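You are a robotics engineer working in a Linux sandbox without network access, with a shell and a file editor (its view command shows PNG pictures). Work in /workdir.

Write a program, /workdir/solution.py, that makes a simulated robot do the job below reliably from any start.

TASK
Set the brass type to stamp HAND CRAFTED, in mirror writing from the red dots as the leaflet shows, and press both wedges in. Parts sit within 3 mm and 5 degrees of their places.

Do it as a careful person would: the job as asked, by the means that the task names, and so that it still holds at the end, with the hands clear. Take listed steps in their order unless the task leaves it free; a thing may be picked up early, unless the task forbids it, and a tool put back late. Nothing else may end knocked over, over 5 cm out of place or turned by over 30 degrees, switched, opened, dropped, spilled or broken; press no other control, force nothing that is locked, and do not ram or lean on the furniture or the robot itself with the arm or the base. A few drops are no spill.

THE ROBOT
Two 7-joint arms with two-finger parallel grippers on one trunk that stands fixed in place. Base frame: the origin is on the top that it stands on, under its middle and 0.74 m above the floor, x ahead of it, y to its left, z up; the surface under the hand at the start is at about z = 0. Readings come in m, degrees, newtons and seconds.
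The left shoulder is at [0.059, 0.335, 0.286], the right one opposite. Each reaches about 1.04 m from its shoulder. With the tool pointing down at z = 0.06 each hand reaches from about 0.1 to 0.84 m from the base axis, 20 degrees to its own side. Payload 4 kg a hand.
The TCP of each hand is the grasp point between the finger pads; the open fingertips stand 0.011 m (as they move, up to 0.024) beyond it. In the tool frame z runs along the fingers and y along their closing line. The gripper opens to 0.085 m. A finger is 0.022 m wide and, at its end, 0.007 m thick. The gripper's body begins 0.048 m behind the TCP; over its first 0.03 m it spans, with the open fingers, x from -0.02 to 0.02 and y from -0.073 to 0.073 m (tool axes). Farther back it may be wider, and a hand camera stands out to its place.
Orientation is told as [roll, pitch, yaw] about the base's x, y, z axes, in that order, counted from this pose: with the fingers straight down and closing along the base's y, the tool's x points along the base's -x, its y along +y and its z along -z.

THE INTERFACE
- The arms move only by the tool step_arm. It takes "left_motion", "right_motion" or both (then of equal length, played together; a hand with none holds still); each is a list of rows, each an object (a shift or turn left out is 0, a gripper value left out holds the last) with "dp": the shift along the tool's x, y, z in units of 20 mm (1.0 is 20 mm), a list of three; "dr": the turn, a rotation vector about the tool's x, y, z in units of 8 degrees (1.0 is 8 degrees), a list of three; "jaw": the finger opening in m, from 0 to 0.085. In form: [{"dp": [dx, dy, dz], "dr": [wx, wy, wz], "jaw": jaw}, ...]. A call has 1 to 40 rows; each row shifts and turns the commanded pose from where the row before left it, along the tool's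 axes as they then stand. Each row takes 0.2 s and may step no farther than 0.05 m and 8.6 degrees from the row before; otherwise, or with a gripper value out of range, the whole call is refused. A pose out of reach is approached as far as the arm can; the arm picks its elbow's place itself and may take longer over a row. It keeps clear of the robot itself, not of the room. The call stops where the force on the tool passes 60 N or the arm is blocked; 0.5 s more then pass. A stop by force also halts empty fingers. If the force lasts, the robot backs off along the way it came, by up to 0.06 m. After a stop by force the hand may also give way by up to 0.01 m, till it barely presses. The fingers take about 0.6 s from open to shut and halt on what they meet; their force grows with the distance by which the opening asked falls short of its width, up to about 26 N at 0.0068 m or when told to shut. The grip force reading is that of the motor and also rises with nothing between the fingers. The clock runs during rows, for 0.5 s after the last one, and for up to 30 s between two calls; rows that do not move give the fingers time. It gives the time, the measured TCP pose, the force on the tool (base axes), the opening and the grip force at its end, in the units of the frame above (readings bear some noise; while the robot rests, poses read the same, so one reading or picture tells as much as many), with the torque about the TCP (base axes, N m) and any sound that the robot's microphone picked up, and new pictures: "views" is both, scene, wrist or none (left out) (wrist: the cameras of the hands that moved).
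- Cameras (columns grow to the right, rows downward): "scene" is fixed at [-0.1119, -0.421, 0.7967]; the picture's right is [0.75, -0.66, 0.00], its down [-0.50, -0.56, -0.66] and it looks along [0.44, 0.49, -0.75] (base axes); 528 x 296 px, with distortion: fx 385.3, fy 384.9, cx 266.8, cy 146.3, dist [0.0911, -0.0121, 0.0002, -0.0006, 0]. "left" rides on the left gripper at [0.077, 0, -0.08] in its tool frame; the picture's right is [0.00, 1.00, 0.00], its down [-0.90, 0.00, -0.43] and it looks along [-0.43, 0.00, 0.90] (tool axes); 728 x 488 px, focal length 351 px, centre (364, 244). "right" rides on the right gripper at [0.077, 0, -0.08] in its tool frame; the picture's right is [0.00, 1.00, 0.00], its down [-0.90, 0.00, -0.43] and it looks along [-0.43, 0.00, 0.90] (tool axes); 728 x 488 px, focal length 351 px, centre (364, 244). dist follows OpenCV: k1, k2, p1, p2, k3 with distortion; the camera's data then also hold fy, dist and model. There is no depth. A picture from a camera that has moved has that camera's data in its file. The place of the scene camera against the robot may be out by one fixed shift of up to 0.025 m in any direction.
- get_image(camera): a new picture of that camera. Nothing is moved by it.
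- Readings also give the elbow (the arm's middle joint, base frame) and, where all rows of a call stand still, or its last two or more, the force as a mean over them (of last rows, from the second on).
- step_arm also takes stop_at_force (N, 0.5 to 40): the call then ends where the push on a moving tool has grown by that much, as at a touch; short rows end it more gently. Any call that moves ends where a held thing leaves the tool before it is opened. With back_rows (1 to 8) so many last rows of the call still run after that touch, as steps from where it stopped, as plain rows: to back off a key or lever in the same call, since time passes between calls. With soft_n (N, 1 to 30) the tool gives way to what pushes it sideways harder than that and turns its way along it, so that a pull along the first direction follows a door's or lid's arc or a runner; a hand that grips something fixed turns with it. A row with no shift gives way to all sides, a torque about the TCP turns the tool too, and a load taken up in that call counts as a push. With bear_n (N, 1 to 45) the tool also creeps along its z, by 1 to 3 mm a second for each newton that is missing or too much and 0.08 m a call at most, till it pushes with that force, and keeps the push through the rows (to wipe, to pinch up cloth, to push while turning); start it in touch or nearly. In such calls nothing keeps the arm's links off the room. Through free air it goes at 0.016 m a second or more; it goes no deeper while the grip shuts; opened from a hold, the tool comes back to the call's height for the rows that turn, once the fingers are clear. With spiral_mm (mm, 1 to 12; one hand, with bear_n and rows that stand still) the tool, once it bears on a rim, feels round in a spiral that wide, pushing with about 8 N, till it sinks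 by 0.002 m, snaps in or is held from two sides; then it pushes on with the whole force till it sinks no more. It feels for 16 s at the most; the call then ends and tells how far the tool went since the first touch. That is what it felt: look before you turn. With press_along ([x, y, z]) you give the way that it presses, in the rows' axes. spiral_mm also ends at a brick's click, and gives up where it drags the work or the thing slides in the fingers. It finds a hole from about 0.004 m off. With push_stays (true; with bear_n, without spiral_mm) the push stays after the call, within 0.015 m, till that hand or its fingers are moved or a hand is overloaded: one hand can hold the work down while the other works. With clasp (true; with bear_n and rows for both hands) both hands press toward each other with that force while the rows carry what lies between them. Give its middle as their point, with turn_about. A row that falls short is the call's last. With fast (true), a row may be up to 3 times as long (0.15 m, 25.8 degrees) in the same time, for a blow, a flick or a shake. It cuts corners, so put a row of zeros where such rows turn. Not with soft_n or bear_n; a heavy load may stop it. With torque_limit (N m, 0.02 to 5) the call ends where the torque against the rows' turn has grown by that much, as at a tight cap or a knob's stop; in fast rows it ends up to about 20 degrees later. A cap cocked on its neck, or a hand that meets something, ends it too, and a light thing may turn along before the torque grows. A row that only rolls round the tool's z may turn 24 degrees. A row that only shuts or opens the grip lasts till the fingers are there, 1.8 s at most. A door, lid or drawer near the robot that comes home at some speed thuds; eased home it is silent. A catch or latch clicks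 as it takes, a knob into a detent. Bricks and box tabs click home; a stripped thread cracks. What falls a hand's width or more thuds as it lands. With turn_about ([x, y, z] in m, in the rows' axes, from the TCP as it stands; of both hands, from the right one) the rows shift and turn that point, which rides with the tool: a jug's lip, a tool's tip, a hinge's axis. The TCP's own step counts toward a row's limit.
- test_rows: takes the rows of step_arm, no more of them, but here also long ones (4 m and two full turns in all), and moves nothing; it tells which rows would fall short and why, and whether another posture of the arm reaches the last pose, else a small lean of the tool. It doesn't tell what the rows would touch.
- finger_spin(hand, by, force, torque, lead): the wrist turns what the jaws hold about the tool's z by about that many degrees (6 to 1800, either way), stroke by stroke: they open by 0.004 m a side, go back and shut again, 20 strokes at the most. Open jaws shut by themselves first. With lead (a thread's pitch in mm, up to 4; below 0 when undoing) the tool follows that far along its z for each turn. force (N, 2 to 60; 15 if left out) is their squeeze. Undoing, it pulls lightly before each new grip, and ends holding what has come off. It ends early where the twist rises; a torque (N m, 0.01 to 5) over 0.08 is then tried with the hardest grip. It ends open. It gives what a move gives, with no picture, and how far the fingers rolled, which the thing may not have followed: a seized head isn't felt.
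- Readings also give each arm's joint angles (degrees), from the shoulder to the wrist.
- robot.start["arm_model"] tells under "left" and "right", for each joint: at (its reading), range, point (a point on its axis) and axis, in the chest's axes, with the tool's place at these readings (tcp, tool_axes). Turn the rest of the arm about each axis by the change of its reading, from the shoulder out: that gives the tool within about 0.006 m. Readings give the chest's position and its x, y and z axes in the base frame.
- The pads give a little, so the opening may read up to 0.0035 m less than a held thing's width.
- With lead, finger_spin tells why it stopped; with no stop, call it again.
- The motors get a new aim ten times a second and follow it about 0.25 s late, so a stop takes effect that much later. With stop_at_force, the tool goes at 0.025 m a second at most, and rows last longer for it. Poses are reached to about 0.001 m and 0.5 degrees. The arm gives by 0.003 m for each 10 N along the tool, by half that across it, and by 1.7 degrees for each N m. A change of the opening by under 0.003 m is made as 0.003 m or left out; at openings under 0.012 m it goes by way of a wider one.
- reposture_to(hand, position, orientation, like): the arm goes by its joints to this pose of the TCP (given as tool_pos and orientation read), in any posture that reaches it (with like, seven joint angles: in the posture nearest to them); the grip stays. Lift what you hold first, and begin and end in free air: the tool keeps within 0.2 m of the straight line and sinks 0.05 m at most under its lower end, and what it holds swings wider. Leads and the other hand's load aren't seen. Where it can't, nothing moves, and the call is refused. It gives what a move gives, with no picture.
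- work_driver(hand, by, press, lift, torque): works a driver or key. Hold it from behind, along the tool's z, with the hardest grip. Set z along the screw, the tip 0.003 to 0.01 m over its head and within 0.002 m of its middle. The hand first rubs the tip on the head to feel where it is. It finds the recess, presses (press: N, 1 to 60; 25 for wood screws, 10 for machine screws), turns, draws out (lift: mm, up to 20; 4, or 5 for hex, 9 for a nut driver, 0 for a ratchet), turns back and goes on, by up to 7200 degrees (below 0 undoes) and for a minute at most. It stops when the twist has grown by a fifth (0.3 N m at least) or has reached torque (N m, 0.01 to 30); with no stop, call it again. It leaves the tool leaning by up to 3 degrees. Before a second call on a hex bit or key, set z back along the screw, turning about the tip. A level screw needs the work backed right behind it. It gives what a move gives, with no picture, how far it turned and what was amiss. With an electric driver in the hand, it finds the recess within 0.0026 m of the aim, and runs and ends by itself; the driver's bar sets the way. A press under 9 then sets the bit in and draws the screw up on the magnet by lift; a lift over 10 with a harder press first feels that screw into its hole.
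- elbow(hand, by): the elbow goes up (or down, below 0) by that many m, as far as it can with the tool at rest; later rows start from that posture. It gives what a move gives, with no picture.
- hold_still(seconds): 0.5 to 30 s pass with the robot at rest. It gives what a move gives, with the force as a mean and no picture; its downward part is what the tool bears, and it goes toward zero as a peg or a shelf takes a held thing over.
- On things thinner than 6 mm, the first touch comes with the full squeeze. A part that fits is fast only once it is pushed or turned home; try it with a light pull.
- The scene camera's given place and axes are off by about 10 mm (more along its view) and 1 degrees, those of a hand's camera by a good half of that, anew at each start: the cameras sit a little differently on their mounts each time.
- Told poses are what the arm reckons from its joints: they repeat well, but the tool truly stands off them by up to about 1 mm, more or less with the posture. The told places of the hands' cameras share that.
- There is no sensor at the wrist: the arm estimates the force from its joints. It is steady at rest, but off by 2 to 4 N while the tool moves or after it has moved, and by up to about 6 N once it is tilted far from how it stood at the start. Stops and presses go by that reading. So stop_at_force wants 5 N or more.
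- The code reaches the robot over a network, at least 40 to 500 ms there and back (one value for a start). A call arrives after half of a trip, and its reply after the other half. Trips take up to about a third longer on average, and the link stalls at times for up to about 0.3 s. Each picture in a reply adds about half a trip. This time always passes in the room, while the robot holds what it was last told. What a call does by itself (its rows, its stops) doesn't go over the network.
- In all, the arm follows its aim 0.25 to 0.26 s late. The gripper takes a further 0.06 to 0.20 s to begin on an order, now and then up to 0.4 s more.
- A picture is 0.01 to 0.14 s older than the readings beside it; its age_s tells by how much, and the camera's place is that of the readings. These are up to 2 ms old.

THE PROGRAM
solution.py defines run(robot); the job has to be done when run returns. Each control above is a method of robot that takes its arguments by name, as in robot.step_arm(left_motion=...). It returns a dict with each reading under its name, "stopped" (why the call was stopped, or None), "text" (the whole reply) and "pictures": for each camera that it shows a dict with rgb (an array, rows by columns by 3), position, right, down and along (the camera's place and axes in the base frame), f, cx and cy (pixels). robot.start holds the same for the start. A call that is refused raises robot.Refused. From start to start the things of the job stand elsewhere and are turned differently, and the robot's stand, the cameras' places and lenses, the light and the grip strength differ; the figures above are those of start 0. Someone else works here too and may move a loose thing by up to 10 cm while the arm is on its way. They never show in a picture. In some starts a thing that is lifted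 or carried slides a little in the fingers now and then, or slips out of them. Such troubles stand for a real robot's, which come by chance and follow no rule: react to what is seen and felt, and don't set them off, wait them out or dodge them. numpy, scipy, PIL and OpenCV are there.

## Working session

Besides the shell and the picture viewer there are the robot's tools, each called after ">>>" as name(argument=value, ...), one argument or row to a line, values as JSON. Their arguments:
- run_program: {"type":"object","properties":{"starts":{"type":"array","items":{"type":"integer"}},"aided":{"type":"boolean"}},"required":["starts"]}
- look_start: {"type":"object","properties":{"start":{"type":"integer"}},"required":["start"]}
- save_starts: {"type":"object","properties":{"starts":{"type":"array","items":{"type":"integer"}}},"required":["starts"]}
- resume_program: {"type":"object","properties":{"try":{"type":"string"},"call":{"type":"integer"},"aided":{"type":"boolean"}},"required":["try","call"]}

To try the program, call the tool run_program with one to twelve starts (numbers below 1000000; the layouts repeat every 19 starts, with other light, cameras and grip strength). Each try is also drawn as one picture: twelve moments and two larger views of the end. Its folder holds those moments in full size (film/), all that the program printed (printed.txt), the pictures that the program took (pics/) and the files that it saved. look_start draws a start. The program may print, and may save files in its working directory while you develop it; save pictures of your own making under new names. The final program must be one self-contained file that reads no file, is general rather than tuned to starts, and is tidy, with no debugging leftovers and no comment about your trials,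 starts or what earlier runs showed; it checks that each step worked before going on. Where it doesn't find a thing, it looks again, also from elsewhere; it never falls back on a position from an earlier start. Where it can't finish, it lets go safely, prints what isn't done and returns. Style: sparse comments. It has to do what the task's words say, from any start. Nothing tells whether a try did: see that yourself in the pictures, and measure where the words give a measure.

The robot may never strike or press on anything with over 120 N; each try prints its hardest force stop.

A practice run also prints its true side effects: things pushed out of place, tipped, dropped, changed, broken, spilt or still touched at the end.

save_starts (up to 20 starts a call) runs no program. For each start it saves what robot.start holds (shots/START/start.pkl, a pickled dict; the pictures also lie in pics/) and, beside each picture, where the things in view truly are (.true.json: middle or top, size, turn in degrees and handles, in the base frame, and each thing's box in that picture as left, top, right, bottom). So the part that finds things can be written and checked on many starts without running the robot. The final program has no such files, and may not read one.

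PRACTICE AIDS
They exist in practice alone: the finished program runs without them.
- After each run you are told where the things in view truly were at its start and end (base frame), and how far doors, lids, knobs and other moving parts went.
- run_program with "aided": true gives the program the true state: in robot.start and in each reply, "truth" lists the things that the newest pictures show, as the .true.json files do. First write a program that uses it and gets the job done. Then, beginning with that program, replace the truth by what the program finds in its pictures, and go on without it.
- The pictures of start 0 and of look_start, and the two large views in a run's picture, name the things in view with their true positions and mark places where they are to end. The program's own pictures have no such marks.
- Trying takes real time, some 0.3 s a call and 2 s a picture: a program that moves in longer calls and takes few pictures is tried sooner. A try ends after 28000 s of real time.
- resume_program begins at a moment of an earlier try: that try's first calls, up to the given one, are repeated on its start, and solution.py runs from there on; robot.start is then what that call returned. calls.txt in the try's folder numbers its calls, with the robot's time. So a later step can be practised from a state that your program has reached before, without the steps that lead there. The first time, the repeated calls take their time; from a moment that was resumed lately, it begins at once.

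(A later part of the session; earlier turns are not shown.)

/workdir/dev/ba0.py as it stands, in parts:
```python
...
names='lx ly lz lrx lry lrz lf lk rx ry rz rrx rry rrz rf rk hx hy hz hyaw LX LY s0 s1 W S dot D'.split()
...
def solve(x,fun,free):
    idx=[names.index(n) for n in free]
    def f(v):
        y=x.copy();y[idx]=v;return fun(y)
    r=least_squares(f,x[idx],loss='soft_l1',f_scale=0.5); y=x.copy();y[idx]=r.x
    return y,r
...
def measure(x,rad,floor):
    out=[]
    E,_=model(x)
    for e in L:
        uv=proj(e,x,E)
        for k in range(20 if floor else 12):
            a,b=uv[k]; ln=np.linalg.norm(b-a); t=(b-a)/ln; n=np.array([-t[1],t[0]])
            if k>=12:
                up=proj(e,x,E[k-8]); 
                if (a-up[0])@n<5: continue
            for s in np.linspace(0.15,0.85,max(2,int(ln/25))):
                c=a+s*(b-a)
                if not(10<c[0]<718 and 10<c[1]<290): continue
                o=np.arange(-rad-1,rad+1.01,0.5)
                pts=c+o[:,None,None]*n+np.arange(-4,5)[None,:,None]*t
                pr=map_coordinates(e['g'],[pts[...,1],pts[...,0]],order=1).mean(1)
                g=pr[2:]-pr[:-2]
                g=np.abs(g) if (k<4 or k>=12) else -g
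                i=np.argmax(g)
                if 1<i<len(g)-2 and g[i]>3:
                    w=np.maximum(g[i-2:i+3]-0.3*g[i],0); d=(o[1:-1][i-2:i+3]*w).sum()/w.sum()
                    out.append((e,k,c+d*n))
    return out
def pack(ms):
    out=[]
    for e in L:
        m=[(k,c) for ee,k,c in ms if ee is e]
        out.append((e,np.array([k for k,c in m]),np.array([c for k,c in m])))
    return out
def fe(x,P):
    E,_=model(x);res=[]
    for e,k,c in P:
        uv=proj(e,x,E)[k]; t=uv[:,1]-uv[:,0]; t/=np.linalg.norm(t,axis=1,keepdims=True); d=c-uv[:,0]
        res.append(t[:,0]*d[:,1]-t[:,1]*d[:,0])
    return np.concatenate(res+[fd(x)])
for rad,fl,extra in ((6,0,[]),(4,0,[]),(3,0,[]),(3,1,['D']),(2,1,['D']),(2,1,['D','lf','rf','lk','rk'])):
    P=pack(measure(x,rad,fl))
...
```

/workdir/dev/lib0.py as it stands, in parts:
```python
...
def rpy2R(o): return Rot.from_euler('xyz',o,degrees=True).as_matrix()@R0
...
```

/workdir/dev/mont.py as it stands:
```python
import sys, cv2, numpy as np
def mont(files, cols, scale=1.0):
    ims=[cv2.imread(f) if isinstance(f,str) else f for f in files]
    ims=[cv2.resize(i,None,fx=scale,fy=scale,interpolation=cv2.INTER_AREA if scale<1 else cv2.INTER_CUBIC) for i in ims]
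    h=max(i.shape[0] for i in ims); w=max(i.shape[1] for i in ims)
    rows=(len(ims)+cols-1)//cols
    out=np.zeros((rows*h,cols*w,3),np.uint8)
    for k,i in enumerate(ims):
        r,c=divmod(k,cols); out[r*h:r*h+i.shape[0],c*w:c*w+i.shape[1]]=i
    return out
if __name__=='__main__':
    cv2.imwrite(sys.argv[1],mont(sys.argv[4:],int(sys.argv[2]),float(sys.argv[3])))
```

View /workdir/dev/m.png

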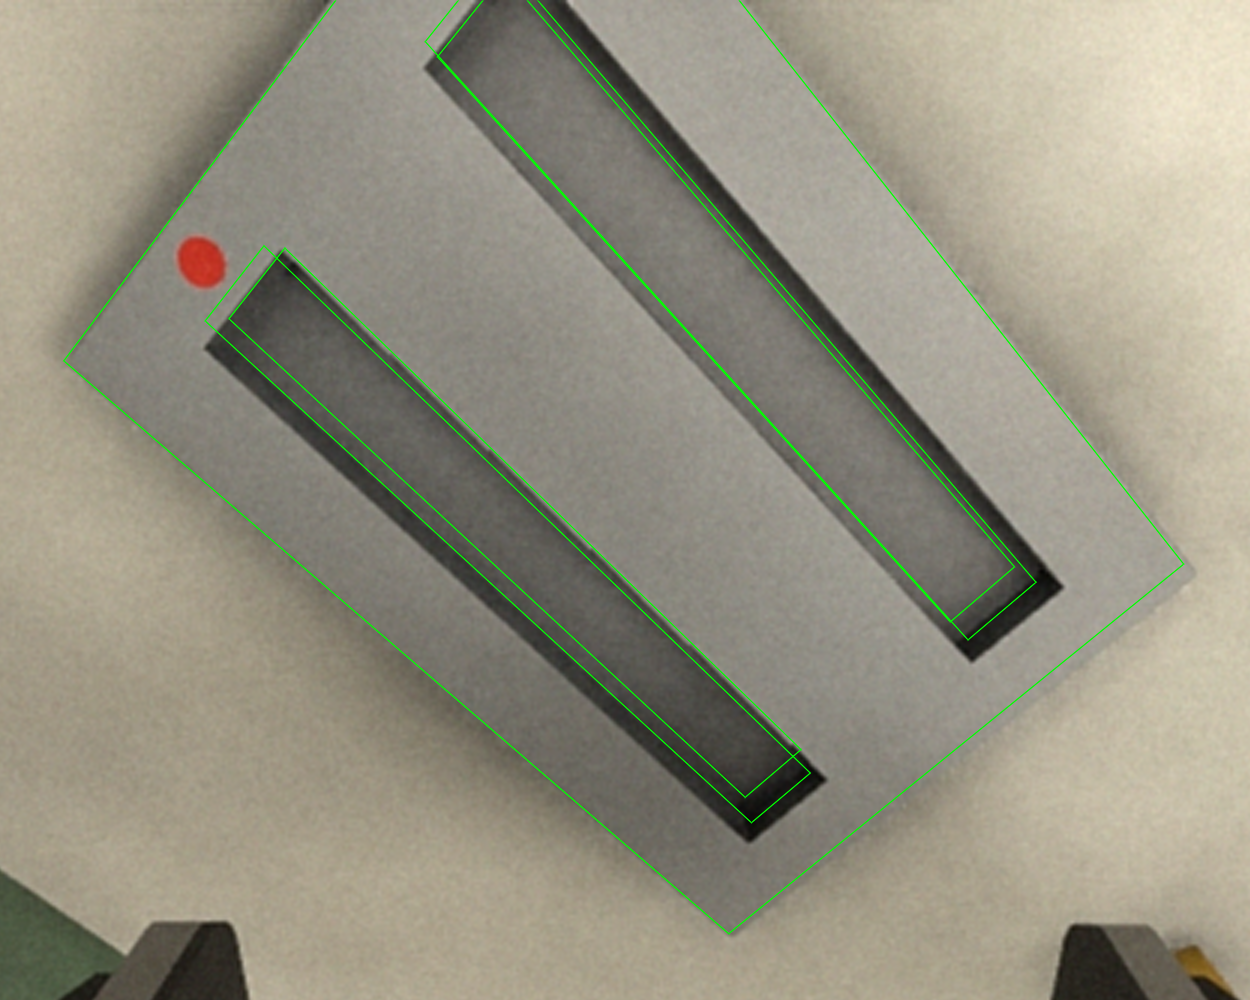

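```bash
cd /workdir; sed -i 's/k>=12) else -g/k>=12) else g/' dev/ba0.py; python3 dev/ba0.py runs/004_start0/log.pkl cam | tail -3; python3 dev/ba0.py runs/004_start0/log.pkl tool | tail -5
```

```text
1358 lx=1.68 ly=-0.87 lz=0.44 lrx=-0.60 lry=-1.00 lrz=-0.24 lf=351.40 lk=0.00 rx=2.84 ry=-2.78 rz=2.70 rrx=-0.21 rry=-0.09 rrz=0.39 rf=351.40 rk=0.00 hx=328.94 hy=-35.34 hz=32.08 hyaw=-89.71 LX=129.23 LY=89.87 s0=-52.74 s1=53.08 W=16.80 S=44.34 dot=58.97 D=12.00 med 0.372
1377 lx=1.05 ly=-1.46 lz=0.71 lrx=-0.74 lry=-0.80 lrz=-0.48 lf=351.40 lk=0.00 rx=2.82 ry=-2.68 rz=2.85 rrx=-0.16 rry=-0.03 rrz=0.11 rf=351.40 rk=0.00 hx=328.94 hy=-35.33 hz=32.23 hyaw=-89.43 LX=129.05 LY=89.73 s0=-52.65 s1=53.01 W=16.77 S=44.26 dot=58.89 D=17.52 med 0.352
1288 lx=1.15 ly=-2.46 lz=0.68 lrx=-1.04 lry=-0.80 lrz=-0.69 lf=351.40 lk=0.00 rx=2.81 ry=-2.71 rz=3.08 rrx=-0.15 rry=0.01 rrz=-0.06 rf=351.40 rk=0.00 hx=328.92 hy=-35.34 hz=32.30 hyaw=-89.25 LX=128.82 LY=89.57 s0=-52.59 s1=52.85 W=16.73 S=44.17 dot=58.78 D=18.46 med 0.29
1754 lx=-0.32 ly=4.68 lz=1.85 lrx=0.48 lry=-0.27 lrz=-0.22 lf=351.40 lk=0.00 rx=2.60 ry=-0.82 rz=2.53 rrx=0.34 rry=-0.04 rrz=0.59 rf=351.40 rk=0.00 hx=330.37 hy=-34.91 hz=33.28 hyaw=-90.03 LX=128.70 LY=89.50 s0=-52.51 s1=52.79 W=16.70 S=44.15 dot=58.90 D=12.00 med 0.449
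1752 lx=-0.38 ly=4.57 lz=2.06 lrx=0.46 lry=-0.28 lrz=-0.08 lf=351.40 lk=0.00 rx=2.60 ry=-0.88 rz=2.75 rrx=0.33 rry=-0.06 rrz=0.72 rf=351.40 rk=0.00 hx=330.38 hy=-34.88 hz=33.24 hyaw=-90.16 LX=128.61 LY=89.39 s0=-52.45 s1=52.76 W=16.68 S=44.10 dot=58.86 D=12.00 med 0.45
1756 lx=-0.38 ly=4.55 lz=2.06 lrx=0.45 lry=-0.28 lrz=-0.09 lf=351.40 lk=0.00 rx=2.57 ry=-0.89 rz=2.75 rrx=0.33 rry=-0.06 rrz=0.73 rf=351.40 rk=0.00 hx=330.38 hy=-34.88 hz=33.22 hyaw=-90.15 LX=128.62 LY=89.39 s0=-52.45 s1=52.77 W=16.68 S=44.11 dot=58.86 D=9.20 med 0.449
1715 lx=-0.41 ly=4.51 lz=2.12 lrx=0.45 lry=-0.31 lrz=0.05 lf=351.40 lk=0.00 rx=2.49 ry=-0.90 rz=2.86 rrx=0.33 rry=-0.06 rrz=0.87 rf=351.40 rk=0.00 hx=330.37 hy=-34.84 hz=33.21 hyaw=-90.29 LX=128.55 LY=89.33 s0=-52.44 s1=52.79 W=16.67 S=44.09 dot=58.88 D=9.20 med 0.433
1709 lx=-0.44 ly=4.96 lz=1.82 lrx=0.40 lry=-0.32 lrz=0.11 lf=347.37 lk=-0.01 rx=2.44 ry=-0.62 rz=3.04 rrx=0.24 rry=-0.04 rrz=0.93 rf=346.08 rk=-0.01 hx=330.38 hy=-34.82 hz=33.54 hyaw=-90.35 LX=130.23 LY=90.49 s0=-53.13 s1=53.44 W=16.88 S=44.63 dot=59.64 D=3815.43 med 0.434Traceback (most recent call last):
  File "/workdir/dev/ba0.py", line 92, in <module>
    x,r=solve(x,lambda y:fe(y,P),cams+['hx','hy','hz','hyaw','S','LX','LY','s0','s1','W','dot']+extra)
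        ~~~~~^^^^^^^^^^^^^^^^^^^^^^^^^^^^^^^^^^^^^^^^^^^^^^^^^^^^^^^^^^^^^^^^^^^^^^^^^^^^^^^^^^^^^^^^^
  File "/workdir/dev/ba0.py", line 43, in solve
    r=least_squares(f,x[idx],loss='soft_l1',f_scale=0.5); y=x.copy();y[idx]=r.x
    return func(*args, **kwargs)
    vector_fun = VectorFunction(
        fun_wrapped,
    ...<6 lines>...
        workers=workers
    )
    self._update_fun()
    ~~~~~~~~~~~~~~~~^^
    self.f = self.fun_wrapped(xp_copy(self.x))
             ~~~~~~~~~~~~~~~~^^^^^^^^^^^^^^^^^
    return np.atleast_1d(self.fun(x))
                         ~~~~~~~~^^^
    return self.f(x, *self.args, **self.kwargs)
           ~~~~~~^^^^^^^^^^^^^^^^^^^^^^^^^^^^^^
  File "/workdir/dev/ba0.py", line 42, in f
    y=x.copy();y[idx]=v;return fun(y)
                               ~~~^^^
  File "/workdir/dev/ba0.py", line 92, in <lambda>
    x,r=solve(x,lambda y:fe(y,P),cams+['hx','hy','hz','hyaw','S','LX','LY','s0','s1','W','dot']+extra)
                         ~~^^^^^
  File "/workdir/dev/ba0.py", line 87, in fe
    uv=proj(e,x,E)[k]; t=uv[:,1]-uv[:,0]; t/=np.linalg.norm(t,axis=1,keepdims=True); d=c-uv[:,0]
       ~~~~~~~~~~~^^^
IndexError: arrays used as indices must be of integer (or boolean) type
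```

```bash
cd /workdir; python3 - <<'E'
s=open('dev/ba0.py').read()
s=s[:s.index('for rad,fl,extra')]
s=s.replace("np.array([k for k,c in m]),np.array([c for k,c in m])","np.array([k for k,c in m],int),np.array([c for k,c in m]).reshape(-1,2)")
s+='''
from scipy.sparse import lil_matrix
x=pickle.load(open('dev/ba0_cam.pkl','rb')); x[6]=x[14]=351.4; x[7]=x[15]=0; x[-1]=12
x[:6]=[-0.3,4.6,2,0.45,-0.28,-0.2];x[8:14]=[2.6,-0.9,2.7,.33,-.06,.6];x[16:20]=[330.3,-34.9,33.2,-90]
for e in L: e['d']=x[:6].copy() if e['hand']=='left' else x[8:14].copy()
oproj=proj
def proj(e,x,P):
    y=x.copy(); y[:6]=y[8:14]=e['d']; y[14:16]=y[6:8]; return oproj(e,y,P)
x[16:20]=[330,-35,32,-90]; x[20]=129
for rad,fl,extra in ((6,0,[]),(3,0,[]),(2,0,[]),(3,1,['D']),(2,1,['D']),(2,1,['D','lf','lk'])):
    P=pack(measure(x,rad,fl))
    idx=[names.index(n) for n in ['S','LY','s0','s1','W','dot']+extra]
    def f(v):
        y=x.copy(); y[idx]=v[:len(idx)]
        for i,e in enumerate(L): e['d']=v[len(idx)+6*i:len(idx)+6*i+6]
        return fe(y,P)
    v0=np.r_[x[idx],np.concatenate([e['d'] for e in L])]
    r=least_squares(f,v0,loss='soft_l1',f_scale=0.2,max_nfev=15); f(r.x); x[idx]=r.x[:len(idx)]
    print(len(r.fun),' '.join(f'{n}={x[names.index(n)]:.2f}' for n in ['LX','LY','S','s0','s1','W','dot','D','lf','lk']),np.median(np.abs(r.fun)).round(3))
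    if extra==['D']:
        keep=[(e['hand'],e['R']@Rot.from_rotvec(np.radians(e['d'][3:])).as_matrix(),e['p']+e['R']@e['d'][:3],e['read'],{k:v for k,v in e['pic'].items() if k!='rgb'}) for e in L]
pickle.dump(keep,open('dev/true_cams.pkl','wb'))
'''
open('dev/ba1.py','w').write(s)
E
python3 dev/ba1.py runs/004_start0/log.pkl tool | tail -6
cat > dev/he.py <<'E'
import sys,pickle,numpy as np
sys.path.insert(0,'dev')
from lib0 import *
from scipy.optimize import least_squares
np.set_printoptions(suppress=True,linewidth=200,precision=2)
K=pickle.load(open('dev/true_cams.pkl','rb'))
Rn=np.array([[0,1,0],[-0.9025,0,-0.4307],[-0.4307,0,0.9025]]).T
for h in('left','right'):
  for mode in('tool','cam'):
    A=[]
    for hh,Rt,pt,rd,c in K:
        if hh!=h: continue
        p=np.array(rd[h+'_tool_pos'])*1000;R=rpy2R(rd[h+'_orientation'])
        if mode=='tool': A.append((R@Rn,p+R@[77,0,-80],Rt,pt))
        else: A.append((Rot.from_matrix(np.array([c['right'],c['down'],c['along']]).T).as_matrix(),c['position']*1000,Rt,pt))
    C=np.array([330,-35,32.])
    def f(x):
        out=[]
        for R,p,Rt,pt in A:
            R2=R@Rot.from_rotvec(np.radians(x[3:6])).as_matrix(); p2=p+R@x[:3]
            dR=R2@Rt.T; c=dR@(C-pt)+p2-C-x[6:9]
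            out.append(np.r_[c,2*(np.degrees(Rot.from_matrix(dR).as_rotvec())-x[9:12])])
        return np.ravel(out)
    r=least_squares(f,np.zeros(12)); F=r.fun.reshape(-1,6); F[:,3:]/=2
    print(h,mode,r.x,'rms',F.std(0))
    if mode=='tool': print(F.T)
E
python3 dev/he.py
```

```text
1160 LX=129.00 LY=97.57 S=44.51 s0=-53.54 s1=60.52 W=16.69 dot=60.51 D=12.00 lf=351.40 lk=0.00 0.331
1489 LX=129.00 LY=96.66 S=44.32 s0=-52.78 s1=60.52 W=16.76 dot=59.11 D=12.00 lf=351.40 lk=0.00 0.171
1479 LX=129.00 LY=96.22 S=44.25 s0=-52.68 s1=62.78 W=16.73 dot=59.05 D=12.00 lf=351.40 lk=0.00 0.121
1530 LX=129.00 LY=95.85 S=44.25 s0=-52.68 s1=64.89 W=16.73 dot=59.07 D=12.00 lf=351.40 lk=0.00 0.128
1536 LX=129.00 LY=95.66 S=44.26 s0=-52.70 s1=65.35 W=16.72 dot=59.07 D=44.59 lf=351.40 lk=0.00 0.122
1546 LX=129.00 LY=95.60 S=44.25 s0=-52.69 s1=65.63 W=16.72 dot=59.06 D=41.55 lf=352.36 lk=-0.00 0.119
left tool [-0.01  3.86  2.18  0.22 -0.61  0.81  0.56  0.46  0.56  0.19  0.18 -1.08] rms [0.14 0.23 0.27 0.34 0.62 0.05]
[[-0.14 -0.07  0.04 -0.14  0.12 -0.07  0.17 -0.03 -0.22  0.07  0.    0.27]
 [-0.19  0.17 -0.1   0.05 -0.19  0.48  0.11 -0.12 -0.26  0.23 -0.36  0.2 ]
 [ 0.26  0.07 -0.4   0.24  0.24 -0.28 -0.29  0.41 -0.22  0.1   0.22 -0.33]
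 [ 0.51  0.12  0.    0.01  0.65 -0.47 -0.51 -0.28  0.01 -0.04  0.29 -0.29]
 [-0.78  0.    0.1   0.06 -1.21  1.02  0.22 -0.32  0.28  0.05 -0.43  1.01]
 [-0.09  0.04 -0.03 -0.    0.09  0.01  0.08 -0.05  0.02 -0.01 -0.05  0.  ]]
left cam [-0.07  3.87  1.92  0.2  -0.62  0.85  1.32  0.79  0.95  0.24  0.16 -1.  ] rms [0.15 0.28 0.3  0.34 0.6  0.04]
right tool [ 2.66 -3.48  2.29 -0.37  0.18 -0.66  0.06 -0.16  0.38 -0.17  0.08  1.25] rms [0.24 0.53 0.32 0.53 0.35 0.04]
[[ 0.08 -0.26  0.15 -0.18 -0.23 -0.12  0.26  0.48 -0.14 -0.21  0.3  -0.11]
 [ 0.03 -0.03 -0.15 -0.07 -0.02  0.3  -0.56 -0.12 -0.16 -0.61 -0.2   1.58]
 [ 0.05  0.14 -0.06 -0.04  0.12 -0.01  0.26 -0.02  0.    0.34  0.2  -0.98]
 [-0.38  0.07  0.18  0.03  0.4  -0.25  0.36  0.01  0.66  0.08  0.35 -1.51]
 [-0.01 -0.16 -0.19 -0.32 -0.52  0.32  0.38  0.54  0.16 -0.16 -0.49  0.45]
 [ 0.06  0.04 -0.04  0.01 -0.    0.02  0.05 -0.01 -0.08 -0.03 -0.01 -0.01]]
right cam [ 2.67 -3.55  2.3  -0.4   0.17 -0.6  -1.19 -0.17  0.49 -0.13  0.06  1.32] rms [0.18 0.42 0.32 0.54 0.34 0.03]
```

```bash
cd /workdir; cat > dev/lib1.py <<'E'
import numpy as np, pickle, cv2
from scipy.spatial.transform import Rotation as Rot
np.set_printoptions(suppress=True,linewidth=200,precision=2)
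R0=np.diag([-1.,1.,-1.])
def rpy2R(o): return Rot.from_euler('xyz',o,degrees=True).as_matrix()@R0
LOG=[]
class Arm:
    def __init__(s,robot,h):
        s.r=robot; s.h=h; s.read(robot.start); s.cp,s.cR=s.p.copy(),s.R.copy()
    def read(s,r):
        h=s.h; s.last=r
        s.p=np.array(r[h+'_tool_pos'])*1000; s.R=rpy2R(r[h+'_orientation']); s.F=np.array(r[h+'_wrist_force']); s.jaw=r[h+'_opening']*1000; s.q=np.array(r[h+'_joint angles'])
    def rows(s,p1,Rb,jaw=None,step=40,ang=8):
        p0,Ra=s.cp,s.cR
        rv=Rot.from_matrix(Ra.T@Rb).as_rotvec()
        n=max(1,int(np.ceil(max(np.linalg.norm(p1-p0)/step,np.degrees(np.linalg.norm(rv))/ang))))
        out=[];R=Ra
        for i in range(n):
            row={'dp':(R.T@(p1-p0)/n/20).tolist(),'dr':(np.degrees(rv)/n/8).tolist()}
            if jaw is not None: row['jaw']=jaw/1000
            out.append(row); R=R@Rot.from_rotvec(rv/n).as_matrix()
        s.cp,s.cR=p1.copy(),Rb.copy()
        return out
    def go(s,p=None,R=None,jaw=None,step=40,tag='',wait=1,**kw):
        p=s.cp if p is None else np.array(p,float); R=s.cR if R is None else R
        rows=s.rows(p,R,jaw,step)+[{}]*wait
        s.read(s.r.step_arm(**{s.h+'_motion':rows},**kw))
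        if tag is not None: print(tag,'cmd',p,'err',s.p-p,'F',s.F,'jaw %.1f'%s.jaw,s.last[s.h+'_grip_force'],s.last['stopped'] or '',s.last.get('sound',''))
        if s.last['stopped']: s.cp=s.p.copy()
        for c,pic in s.last['pictures'].items():
            LOG.append(dict(hand=s.h,tag=tag,read={k:v for k,v in s.last.items() if k not in('pictures','text','truth')},pic=pic,truth=s.last.get('truth')))
    def by(s,d,**kw): s.go(s.cp+d,**kw)
def save(): pickle.dump(LOG,open('log.pkl','wb'))
def show(r,*names):
    for t in r['truth']:
        if any(n in t['name'] for n in names): print('   ',t['name'],t['centre'],t['yaw'],t['tilt'],t['foot_top_z'])
E
cat dev/lib1.py > solution.py; cat >> solution.py <<'E'
def run(robot):
    L,R=Arm(robot,'left'),Arm(robot,'right')
    R.go([350,-300,250],rpy2R([0,0,-60]))
    L.go([330,-35,80],rpy2R([0,0,90]),jaw=16)
    L.go([330,-35,60]); 
    for i in range(9): L.by([0,0,-1],tag='touch')
    L.go([330,-35,90],jaw=30,tag='up',views='wrist')
    D=[t for t in L.last['truth'] if t['name'].startswith('letter d')][0]; print(D)
    c=np.array(D['centre'])*1000; yaw=D['yaw']+180
    L.go([c[0],c[1],90],rpy2R([0,0,yaw]),views='wrist',tag='above')
    L.go([c[0],c[1],34-8+23.5],tag='down',views='wrist')
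    L.go(jaw=0,tag='grip',views='wrist')
    L.go([c[0],c[1],90],tag='lift',views='wrist')
    zb=34-8+23.5-12
    L.go([352.2,-35,90],rpy2R([0,0,90]),tag='over')
    for off in (1.5,1.0,0.5,-1.5,-1.0,-0.5,0):
        L.go([352.2+off,-35,32+zb+1.5],tag='hover %.1f'%off)
        L.by([0,0,-2],tag='  dn'); L.by([0,0,-2],tag='  dn')
        if off: L.go([352.2+off,-35,32+zb+3],tag=None)
    for i in range(7): L.by([0,0,-2],tag='  dn')
    L.by([0,0,3],tag='up',views='wrist')
    for i in range(4): L.by([1,0,0],tag='  side')
    L.by([-4,0,0],tag='back',views='wrist'); show(L.last,'holder','letter d')
    for i in range(4): L.by([-1,0,0],tag='  side')
    L.by([4,0,0],tag='back',views='wrist'); show(L.last,'holder','letter d')
    L.go(jaw=24,tag='open',views='wrist')
    L.by([0,0,40],tag='up',views='wrist'); show(L.last,'holder','letter d')
    save()
E
```

```text
(no output)
```

>>> run_program(
  starts=[0],
  aided=true,
)

```text
start 0: the program ran to its end; ended at 70 s after 65 calls; force stops 0; side effects: none; picture: runs/005_start0/film.png
truly, at the start (base frame, m): diamond type block middle [0.368, 0.219, 0.023], turned 14.0 degrees; letter h type block middle [0.402, -0.299, 0.023], turned 125.0 degrees; letter a type block middle [0.249, 0.121, 0.023], turned -37.0 degrees; letter n type block middle [0.147, -0.12, 0.011], turned 15.0 degrees; letter d type block middle [0.331, 0.107, 0.023], turned -108.0 degrees; diamond type block middle [0.382, 0.294, 0.023], turned 57.0 degrees; letter c type block middle [0.244, 0.208, 0.023], turned -143.0 degrees; letter r type block middle [0.218, -0.097, 0.023], turned 29.0 degrees; letter a type block middle [0.397, -0.166, 0.023], turned 79.0 degrees; letter f type block middle [0.393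, -0.243, 0.023], turned -130.0 degrees; letter t type block middle [0.248, -0.139, 0.023], turned 146.0 degrees; letter e type block middle [0.165, -0.03, 0.011], turned 175.0 degrees; letter d type block middle [0.249, 0.05, 0.023], turned -86.0 degrees; locking wedge middle [0.335, -0.227, 0.018], turned -170.0 degrees; locking wedge middle [0.155, -0.169, 0.006], turned -73.0 degrees; type leaflet middle [0.616, -0.04, 0.133], turned -92.0 degrees
truly, at the end (base frame, m): diamond type block middle [0.368, 0.219, 0.023], turned 14.0 degrees; letter h type block middle [0.402, -0.299, 0.023], turned 125.0 degrees; letter a type block middle [0.249, 0.121, 0.023], turned -37.0 degrees; letter n type block middle [0.147, -0.12, 0.011], turned 15.0 degrees; letter d type block middle [0.352, -0.036, 0.034], turned -90.0 degrees; diamond type block middle [0.382, 0.294, 0.023], turned 57.0 degrees; letter c type block middle [0.244, 0.208, 0.023], turned -143.0 degrees; letter r type block middle [0.218, -0.097, 0.023], turned 29.0 degrees; letter a type block middle [0.397, -0.166, 0.023], turned 79.0 degrees; letter f type block middle [0.393, -0.243, 0.023], turned -130.0 degrees; letter t type block middle [0.248, -0.139, 0.023], turned 146.0 degrees; letter e type block middle [0.165, -0.03, 0.011], turned 175.0 degrees; letter d type block middle [0.249, 0.05, 0.023], turned -86.0 degrees; locking wedge middle [0.335, -0.227, 0.018], turned -170.0 degrees; locking wedge middle [0.155, -0.169, 0.006], turned -73.0 degrees; type holder middle [0.33, -0.035, 0.022], turned -90.0 degrees
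 -3.6] jaw 16.1 25.6  
  dn cmd [352.2 -35.   69. ] err [ 0.1 -0.2  0.1] F [ 2.  -2.3 -4.1] jaw 16.1 26.1  
  dn cmd [352.2 -35.   67. ] err [ 0.  -0.1  0.5] F [ 1.8 -2.7 -4. ] jaw 16.1 25.4  
  dn cmd [352.2 -35.   65. ] err [-0.2  0.3  0.3] F [ 1.6 -2.8 -3.6] jaw 16.1 25.1  
  dn cmd [352.2 -35.   63. ] err [-0.3  0.1 -0.1] F [ 1.4 -3.5 -3.6] jaw 16.1 25.6  
  dn cmd [352.2 -35.   61. ] err [ 0.   0.  -0.1] F [ 1.1 -3.4 -3.2] jaw 16.1 25.8  
  dn cmd [352.2 -35.   59. ] err [ 0.1 -0.2  1.9] F [ 1.  -3.2 -0.3] jaw 16.1 25.4  
  dn cmd [352.2 -35.   57. ] err [ 0.2 -0.2  3.9] F [ 0.2 -1.9  4.1] jaw 16.1 25.7  
  dn cmd [352.2 -35.   55. ] err [ 0.2 -0.3  5.9] F [-0.6 -0.8  8. ] jaw 16.1 26.0  
  dn cmd [352.2 -35.   53. ] err [ 0.3 -0.4  7.9] F [-1.5  0.3 12.3] jaw 16.1 25.8  
up cmd [352.2 -35.   56. ] err [ 0.3 -0.4  4.9] F [-0.7 -0.8  8.3] jaw 16.1 25.8  
  side cmd [353.2 -35.   56. ] err [-0.7 -0.4  4.9] F [-1.2 -2.3  6. ] jaw 16.1 26.3  
  side cmd [354.2 -35.   56. ] err [-1.5 -0.5  4.9] F [-2.2 -1.3  6.7] jaw 16.1 25.6  
  side cmd [355.2 -35.   56. ] err [-2.3 -0.4  5. ] F [-3.  -2.4  6.5] jaw 16.1 26.2  
  side cmd [356.2 -35.   56. ] err [-3.  -0.5  5. ] F [-4.2 -1.   7.4] jaw 16.1 25.4  
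back cmd [352.2 -35.   56. ] err [ 0.8 -0.6  5. ] F [ 0.8 -2.6  5.8] jaw 16.1 26.2  
    letter d type block [0.353, -0.036, 0.034] -90.0 0 [0.023, 0.045]
    letter d type block [0.249, 0.05, 0.023] -86.0 0 [0.012, 0.034]
    type holder [0.33, -0.035, 0.022] -90.0 0 [0.012, 0.032]
  side cmd [351.2 -35.   56. ] err [ 1.6 -0.6  5. ] F [ 2.8 -2.7  5.1] jaw 16.1 26.0  
  side cmd [350.2 -35.   56. ] err [ 2.5 -0.6  5. ] F [ 2.6 -2.8  5.1] jaw 16.1 25.6  
  side cmd [349.2 -35.   56. ] err [ 3.2 -0.7  5. ] F [ 4.3 -2.5  4.8] jaw 16.1 26.1  
  side cmd [348.2 -35.   56. ] err [ 3.7 -0.7  5.2] F [ 5.1 -3.1  4.1] jaw 16.1 25.6  
back cmd [352.2 -35.   56. ] err [ 0.  -0.8  5.1] F [ 0.7 -2.4  4.9] jaw 16.1 26.2  
    letter d type block [0.352, -0.036, 0.034] -90.0 0 [0.023, 0.045]
    letter d type block [0.249, 0.05, 0.023] -86.0 0 [0.012, 0.034]
    type holder [0.33, -0.035, 0.022] -90.0 0 [0.012, 0.032]
open cmd [352.2 -35.   56. ] err [-0.1 -0.6  5. ] F [ 0.8 -3.3 -3. ] jaw 24.1 0.0  
up cmd [352.2 -35.   96. ] err [-0.5  0.1  0.7] F [ 0.4 -0.9 -2.6] jaw 24.1 0.0  
    letter d type block [0.352, -0.036, 0.034] -90.0 0 [0.023, 0.045]
    letter d type block [0.249, 0.05, 0.023] -86.0 0 [0.012, 0.034]
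    type holder [0.33, -0.035, 0.022] -90.0 0 [0.012, 0.032]
```

```bash
cd /workdir; head -45 $(ls -d runs/*|tail -1)/printed.txt | cut -c1-200
```

```text
 cmd [ 350. -300.  250.] err [-0.4 -0.5 -0.1] F [0.9 0.5 0.9] jaw 85.1 0.1  
 cmd [330. -35.  80.] err [-0.9 -0.1  0.1] F [-0.9 -0.9 -1.6] jaw 16.1 0.0  
 cmd [330. -35.  60.] err [-0.8 -0.4 -0.1] F [ 0.9 -0.4 -0.9] jaw 16.1 0.1  
touch cmd [330. -35.  59.] err [-0.7  0.   0.1] F [ 0.8 -0.8 -1.1] jaw 16.1 0.0  
touch cmd [330. -35.  58.] err [-0.7 -0.2 -0.1] F [ 0.4 -1.4 -1.6] jaw 16.1 0.0  
touch cmd [330. -35.  57.] err [-0.8  0.  -0.3] F [-0.2 -1.  -1.9] jaw 16.1 0.0  
touch cmd [330. -35.  56.] err [-0.6 -0.2  0.2] F [ 0.7 -1.1 -0.3] jaw 16.1 0.1  
touch cmd [330. -35.  55.] err [-0.6 -0.2  1.2] F [ 0.4 -0.6  1.3] jaw 16.1 0.1  
touch cmd [330. -35.  54.] err [-0.5 -0.2  2.2] F [ 0.1 -0.2  3.1] jaw 16.1 0.1  
touch cmd [330. -35.  53.] err [ 0.3 -0.5  3.2] F [0.2 0.5 5.2] jaw 16.1 0.0  
touch cmd [330. -35.  52.] err [ 0.8 -0.4  4.4] F [0.  0.6 7.2] jaw 16.1 0.6  
touch cmd [330. -35.  51.] err [ 0.9 -0.4  5.4] F [0.3 0.3 8.5] jaw 16.1 0.5  
up cmd [330. -35.  90.] err [-0.3 -0.2 -0.2] F [-0.4 -0.9 -2.5] jaw 30.1 0.0  
{'name': 'letter d type block', 'centre': [0.331, 0.107, 0.023], 'size': [0.013, 0.016, 0.022], 'yaw': -108.0, 'tilt': 0, 'foot_top_z': [0.012, 0.034]}
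above cmd [331. 107.  90.] err [0.2 0.  0.6] F [-0.5 -2.5 -3.2] jaw 30.1 0.1  
down cmd [331.  107.   49.5] err [-0.2  0.2  0.2] F [-0.1 -1.6 -2. ] jaw 30.1 0.0  
grip cmd [331.  107.   49.5] err [-0.1  0.3  0.4] F [-0.2 -1.9 -1.5] jaw 16.1 26.1  
lift cmd [331. 107.  90.] err [0.1 0.4 0.3] F [ 0.4  0.2 -1.6] jaw 16.1 26.1  
over cmd [352.2 -35.   90. ] err [-0.8 -0.9  0.1] F [ 0.   0.3 -2.4] jaw 16.1 25.7  
hover 1.5 cmd [353.7 -35.   71. ] err [-0.2 -0.2  0.6] F [ 1.7 -1.  -2.1] jaw 16.1 25.8  
  dn cmd [353.7 -35.   69. ] err [-0.3 -0.3  0.4] F [ 0.9 -1.9 -2.3] jaw 16.1 25.9  
  dn cmd [353.7 -35.   67. ] err [-0.8  0.  -0.1] F [-1.  -1.5 -2.2] jaw 16.1 25.6  
hover 1.0 cmd [353.2 -35.   71. ] err [0.  0.2 0.4] F [-0.1 -2.5 -2.4] jaw 16.1 25.8  
  dn cmd [353.2 -35.   69. ] err [0.2 0.1 0.3] F [ 0.4 -1.8 -1.7] jaw 16.1 25.8  
  dn cmd [353.2 -35.   67. ] err [-0.2 -0.4 -0.2] F [ 0.1 -1.2 -1.4] jaw 16.1 25.7  
hover 0.5 cmd [352.7 -35.   71. ] err [0.2 0.1 0.6] F [ 2.3 -0.6 -2. ] jaw 16.1 26.0  
  dn cmd [352.7 -35.   69. ] err [-0.4  0.4  0.2] F [ 1.6 -0.7 -1.8] jaw 16.1 25.8  
  dn cmd [352.7 -35.   67. ] err [0.  0.  0.6] F [ 2.1 -1.6 -3.2] jaw 16.1 25.3  
hover -1.5 cmd [350.7 -35.   71. ] err [-0.3  0.1  0. ] F [-0.1 -2.4 -2.1] jaw 16.1 25.8  
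  dn cmd [350.7 -35.   69. ] err [ 0.1 -0.2  1.2] F [-0.5 -1.6 -0.6] jaw 16.1 25.3  
  dn cmd [350.7 -35.   67. ] err [ 0.1 -0.2  3.2] F [-1.1 -0.8  3.1] jaw 16.1 25.9  
hover -1.0 cmd [351.2 -35.   71. ] err [-0.4 -0.3  0.5] F [-0.4 -2.6 -3.3] jaw 16.1 25.7  
  dn cmd [351.2 -35.   69. ] err [ 0.4 -0.4  0.2] F [ 1.7 -2.4 -3.2] jaw 16.1 25.2  
  dn cmd [351.2 -35.   67. ] err [ 0.7 -0.1  1.5] F [ 3.3 -2.7 -1.3] jaw 16.1 25.9  
hover -0.5 cmd [351.7 -35.   71. ] err [0.  0.3 0.1] F [ 1.3 -1.6 -4. ] jaw 16.1 26.0  
  dn cmd [351.7 -35.   69. ] err [ 0.   0.2 -0.1] F [ 1.5 -1.4 -3.2] jaw 16.1 25.7  
  dn cmd [351.7 -35.   67. ] err [0.2 0.1 0.9] F [ 1.8 -2.  -4. ] jaw 16.1 25.9  
hover 0.0 cmd [352.2 -35.   71. ] err [ 0.  -0.1  0. ] F [ 2.1 -2.  -3.6] jaw 16.1 25.6  
  dn cmd [352.2 -35.   69. ] err [ 0.1 -0.2  0.1] F [ 2.  -2.3 -4.1] jaw 16.1 26.1  
  dn cmd [352.2 -35.   67. ] err [ 0.  -0.1  0.5] F [ 1.8 -2.7 -4. ] jaw 16.1 25.4  
  dn cmd [352.2 -35.   65. ] err [-0.2  0.3  0.3] F [ 1.6 -2.8 -3.6] jaw 16.1 25.1  
  dn cmd [352.2 -35.   63. ] err [-0.3  0.1 -0.1] F [ 1.4 -3.5 -3.6] jaw 16.1 25.6  
  dn cmd [352.2 -35.   61. ] err [ 0.   0.  -0.1] F [ 1.1 -3.4 -3.2] jaw 16.1 25.8  
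  dn cmd [352.2 -35.   59. ] err [ 0.1 -0.2  1.9] F [ 1.  -3.2 -0.3] jaw 16.1 25.4  
  dn cmd [352.2 -35.   57. ] err [ 0.2 -0.2  3.9] F [ 0.2 -1.9  4.1] jaw 16.1 25.7  
```

```bash
cd /workdir; python3 - <<'E'
import pickle,numpy as np,cv2,sys
sys.path.insert(0,'dev')
from mont import mont
out=[]
for s in (2,4,5,6,7,8,10,13,14,15,17,18):
    c=pickle.load(open(f'shots/{s}/start.pkl','rb'))['pictures']['scene']
    k=4
    X,Y=np.meshgrid(np.arange(900,-200,-k),np.arange(900,-900,-k),indexing='ij')
    P=np.stack([X,Y,0*X],-1)/1000-c['position']
    q=P@np.array([c['right'],c['down'],c['along']]).T
    u=q[...,:2]/q[...,2:]; r2=(u**2).sum(-1,keepdims=True); d=c['dist']
    u=u*(1+d[0]*r2+d[1]*r2**2); u[(r2>1)[...,0]]=9
    im=cv2.remap(c['rgb'][...,::-1].copy(),(u[...,0]*c['f']+c['cx']).astype(np.float32),(u[...,1]*c['fy']+c['cy']).astype(np.float32),cv2.INTER_LINEAR)
    for x in range(-200,901,200): cv2.line(im,(0,(900-x)//k),(449,(900-x)//k),(255,128,0),1)
    for y in range(-800,801,200): cv2.line(im,((900-y)//k,0),((900-y)//k,274),(0,0,255) if y==0 else (255,128,0),1)
    cv2.putText(im,str(s),(5,20),0,0.7,(0,255,255),2)
    out.append(im)
cv2.imwrite('dev/m.png',mont(out,3,1.1))
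E
```

```text
(no output)
```

View /workdir/dev/m.png

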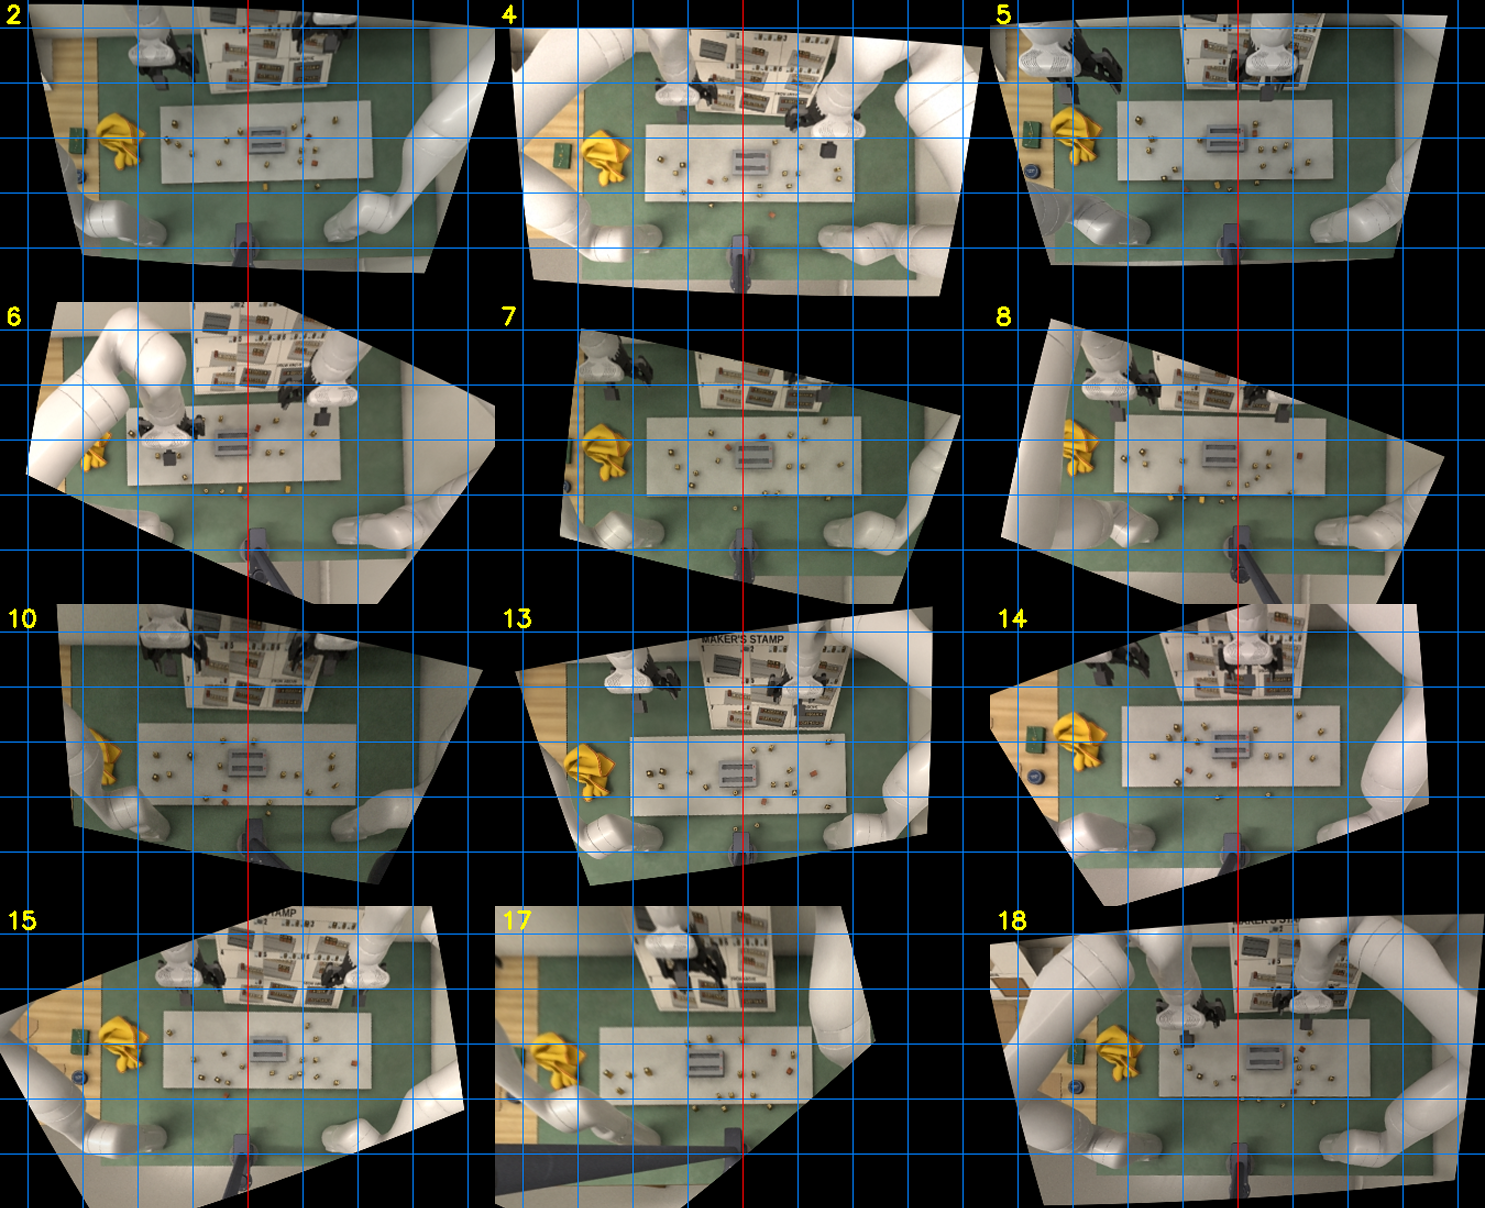

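```bash
cd /workdir; mkdir -p dev/src; cat > dev/src/10_geom.py <<'E'
"""Sets HAND CRAFTED in the type holder and locks both rows with their wedges.

Lengths are in mm and angles in degrees; poses are 4 x 4 matrices in the base frame.
"""
import itertools

import cv2
import numpy as np
from scipy.optimize import minimize

X, Y, Z = np.eye(3)


class Trouble(Exception):
    """A step did not work out."""


# ---------------------------------------------------------------- geometry

def turn(vector):
    return cv2.Rodrigues(np.radians(np.asarray(vector, float)))[0]


def turn_of(matrix):
    return np.degrees(Rotation.from_matrix(matrix[:3, :3]).as_rotvec())


def frame(place=(0, 0, 0), axes=np.eye(3)):
    pose = np.eye(4)
    pose[:3, :3], pose[:3, 3] = axes, place
    return pose


def inverse(pose):
    return frame(-pose[:3, :3].T @ pose[:3, 3], pose[:3, :3].T)


def carry(pose, points):
    return np.asarray(points, float) @ pose[:3, :3].T + pose[:3, 3]


def shifted(pose, by):
    return frame(pose[:3, 3] + by, pose[:3, :3])


def nudged(pose, step):
    """The pose shifted by step[:3] and turned about its own origin by step[3:], in the outer axes."""
    return frame(pose[:3, 3] + step[:3], turn(step[3:]) @ pose[:3, :3])


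def apart(a, b):
    return np.linalg.norm(a[:3, 3] - b[:3, 3]), np.linalg.norm(turn_of(inverse(a) @ b))


def wrap(angle):
    return (angle + 180) % 360 - 180


def heading(vector):
    return np.degrees(np.arctan2(vector[1], vector[0]))


DOWN = np.diag([-1.0, 1.0, -1.0])


def tool_pose(place, yaw, pitch=0.0, roll=0.0):
    """Positive pitch raises the camera's side of the hand."""
    return frame(place, turn(Z * yaw) @ turn(Y * pitch) @ turn(X * roll) @ DOWN)


def tool_angles(pose):
    return Rotation.from_matrix(pose[:3, :3] @ DOWN).as_euler('xyz', degrees=True)[::-1]


def corners(low, high):
    return np.array(list(itertools.product(*zip(low, high))), float)


def outline(x0, x1, y0, y1, z):
    ring = np.array([(x0, y0, z), (x1, y0, z), (x1, y1, z), (x0, y1, z)], float)
    return np.stack([ring, np.roll(ring, -1, 0)], 1)


def skin(low, high, spacing):
    """Points spread over the surface of a box."""
    lines = [np.linspace(a, b, int(np.ceil(abs(b - a) / spacing)) + 1) for a, b in zip(low, high)]
    grid = np.stack(np.meshgrid(*lines, indexing='ij'), -1)
    outer = np.ones(grid.shape[:3], bool)
    outer[1:-1, 1:-1, 1:-1] = False
    return grid[outer]


def box_distance(points, pose, half):
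    over = np.abs(carry(inverse(pose), points)) - half
    return np.linalg.norm(np.maximum(over, 0), axis=-1) + np.minimum(over.max(-1), 0)


def adjust(misses, spread, noise=0.4, rounds=4):
    """Robust least squares about zero; spread is how far each unknown is expected to be off."""
    spread = np.asarray(spread, float)
    x, free = np.zeros(len(spread)), np.flatnonzero(spread)
    for _ in range(rounds):
        miss = misses(x)
        slopes = np.stack([(misses(x + 1e-3 * np.eye(len(x))[i]) - miss) / 1e-3 for i in free], 1)
        scale = max(noise, 1.5 * np.median(np.abs(miss)))
        weighted = slopes.T / (scale ** 2 + miss ** 2)
        prior = spread[free] ** -2.0
        x[free] -= np.linalg.solve(weighted @ slopes + np.diag(prior), weighted @ miss + prior * x[free])
    return x

E
sed -i 's/^from scipy.optimize import minimize/from scipy.spatial.transform import Rotation/' dev/src/10_geom.py
cat > dev/nullfit.py <<'E'
import sys,re,pickle,glob
exec(open('dev/src/10_geom.py').read())
np.set_printoptions(suppress=True,linewidth=200,precision=3)
st=pickle.load(open('shots/0/start.pkl','rb'))
def fk(side,q):
    m=st['arm_model'][side];T=np.eye(4);P=[];A=[]
    for p,a,z,v in zip(np.array(m['point'])*1000,np.array(m['axis']),m['at'],q):
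        P.append(carry(T,p));A.append(T[:3,:3]@a);R=turn(a*(v-z));T=T@frame(p-R@p,R)
    return T@frame(np.array(m['tcp'])*1000,np.array(m['tool_axes']).T),np.array(P),np.array(A)
rows=[]
for f in glob.glob('runs/*/printed.txt'):
    for l in open(f):
        m=re.match(r'(left|right) go .* None \[([^\]]*)\]',l)
        if m:
            q=np.array(eval(m[2]));T,P,A=fk(m[1],q)
            J=np.r_[np.cross(A,T[:3,3]-P).T/300,A.T]; n=np.linalg.svd(J)[2][-1]
            rows.append((q,n*np.sign(n[0])))
mid=np.array([0,0,0,73.5,0,0,0]);half=np.array([175,126,175,71.5,175,117,175])
for q,n in rows[::3]: print(q,n,(n*(q-mid)/half**2).sum()*175,(n*(q-mid)/half).sum(),(n*(q-mid)).sum()/175)
M=np.array([n*(q-mid)/175 for q,n in rows if abs(q[6])<150])[:,[0,1,2,4,5,6]]
print(np.linalg.svd(M)[1],np.linalg.svd(M)[2][-2:])
E
python3 dev/nullfit.py
```

```text
[-74.   13.1 -80.5 114.8  14.5  63.6 167.2] [ 0.2   -0.377  0.57   0.003 -0.429 -0.111  0.545] -0.0025446380637353058 0.040414105533812084 0.07046614221000945
[ 53.2  33.4 -22.6  77.9  44.7  67.1  91.9] [ 0.403 -0.115  0.726  0.019 -0.424 -0.23   0.255] -0.18210165964373456 -0.10666355322923582 -0.05518815109500299
[ 52.8  42.1 -19.2  77.2  48.3  59.1  89.2] [ 0.363 -0.106  0.688  0.018 -0.491 -0.261  0.273] -0.20601621101171746 -0.12841001591500986 -0.07546446561124807
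[ 33.2  42.7 -30.6 100.   28.7  45.8 102.2] [ 0.343 -0.157  0.578  0.014 -0.535 -0.175  0.454] -0.022351669709620485 0.024778042985403342 0.05931424135228302
[ 26.1  28.8 -27.8 134.5  33.6  23.4  97.8] [ 0.358 -0.107  0.487  0.012 -0.537 -0.145  0.56 ] 0.13422813913462536 0.14298043111844502 0.15326665605630607
[-20.3  40.6 -57.5 132.4  59.5  39.6 157.9] [ 0.289 -0.332  0.554  0.008 -0.377 -0.428  0.417] -0.3171337170886509 -0.21324450034824632 -0.13916414117337217
[-74.   13.1 -80.5 114.8  14.5  63.6 167.2] [ 0.2   -0.377  0.57   0.003 -0.429 -0.111  0.545] -0.0025446380637353058 0.040414105533812084 0.07046614221000945
[ 22.7  50.8 -33.6  73.1  11.3  75.7 127.3] [ 0.298 -0.176  0.677  0.016 -0.515 -0.072  0.389] -0.010381296828541024 0.04047373113398128 0.07585918525480106
[ 37.9  34.8 -14.6 102.5  11.9  44.2  76.2] [ 0.404 -0.079  0.608  0.017 -0.502 -0.065  0.452] 0.1492616998544852 0.16008130658655995 0.17031254676586163
[ 73.5  16.5  18.3 132.9  -6.3  11.8  -5.9] [ 0.318  0.018  0.392  0.011 -0.607  0.014  0.613] 0.2039718768099056 0.18895263490929923 0.18234851760599835
[ 38.   56.9 -31.7  58.4  20.2  89.8 160.1] [ 0.256 -0.156  0.714  0.017 -0.527 -0.118  0.33 ] -0.0747064893231406 0.002780506372279945 0.054653089686475566
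[ 20.2  60.  -70.6  93.2  59.2  71.4 167. ] [ 0.134 -0.381  0.576  0.005 -0.464 -0.449  0.297] -0.7488626245952755 -0.5443841050138336 -0.40352937909267017
[  6.9  52.8 -51.6  82.6  24.6  75.3 120.8] [ 0.244 -0.273  0.638  0.011 -0.501 -0.179  0.419] -0.2870145546946899 -0.1875111587694041 -0.11816923612322228
[ 17.1  34.  -33.7 111.4  26.6  42.5  68.9] [ 0.38  -0.162  0.587  0.014 -0.493 -0.154  0.466] -0.0939369738047608 -0.05979027313540647 -0.0333139381845876
[ 48.3  11.   -0.5 141.6   8.3   7.6 -11.8] [ 0.324 -0.011  0.373  0.011 -0.609 -0.012  0.62 ] 0.04101131022925188 0.026381202862995265 0.020626799464309568
[ 24.7  55.2 -47.   72.6  30.8  86.8 153.8] [ 0.248 -0.245  0.682  0.013 -0.485 -0.211  0.365] -0.29630880527719494 -0.17675715384267526 -0.09474529126503918
[ 12.6  51.4 -65.5 105.1  54.1  61.4 170.3] [ 0.192 -0.371  0.562  0.006 -0.445 -0.424  0.365] -0.5148366368414248 -0.34989713364347774 -0.23555060099425787
[1.754 0.449 0.297 0.187 0.131 0.051] [[-0.1   -0.419  0.306  0.308 -0.791  0.021]
 [-0.062  0.88  -0.086  0.171 -0.423  0.075]]
```

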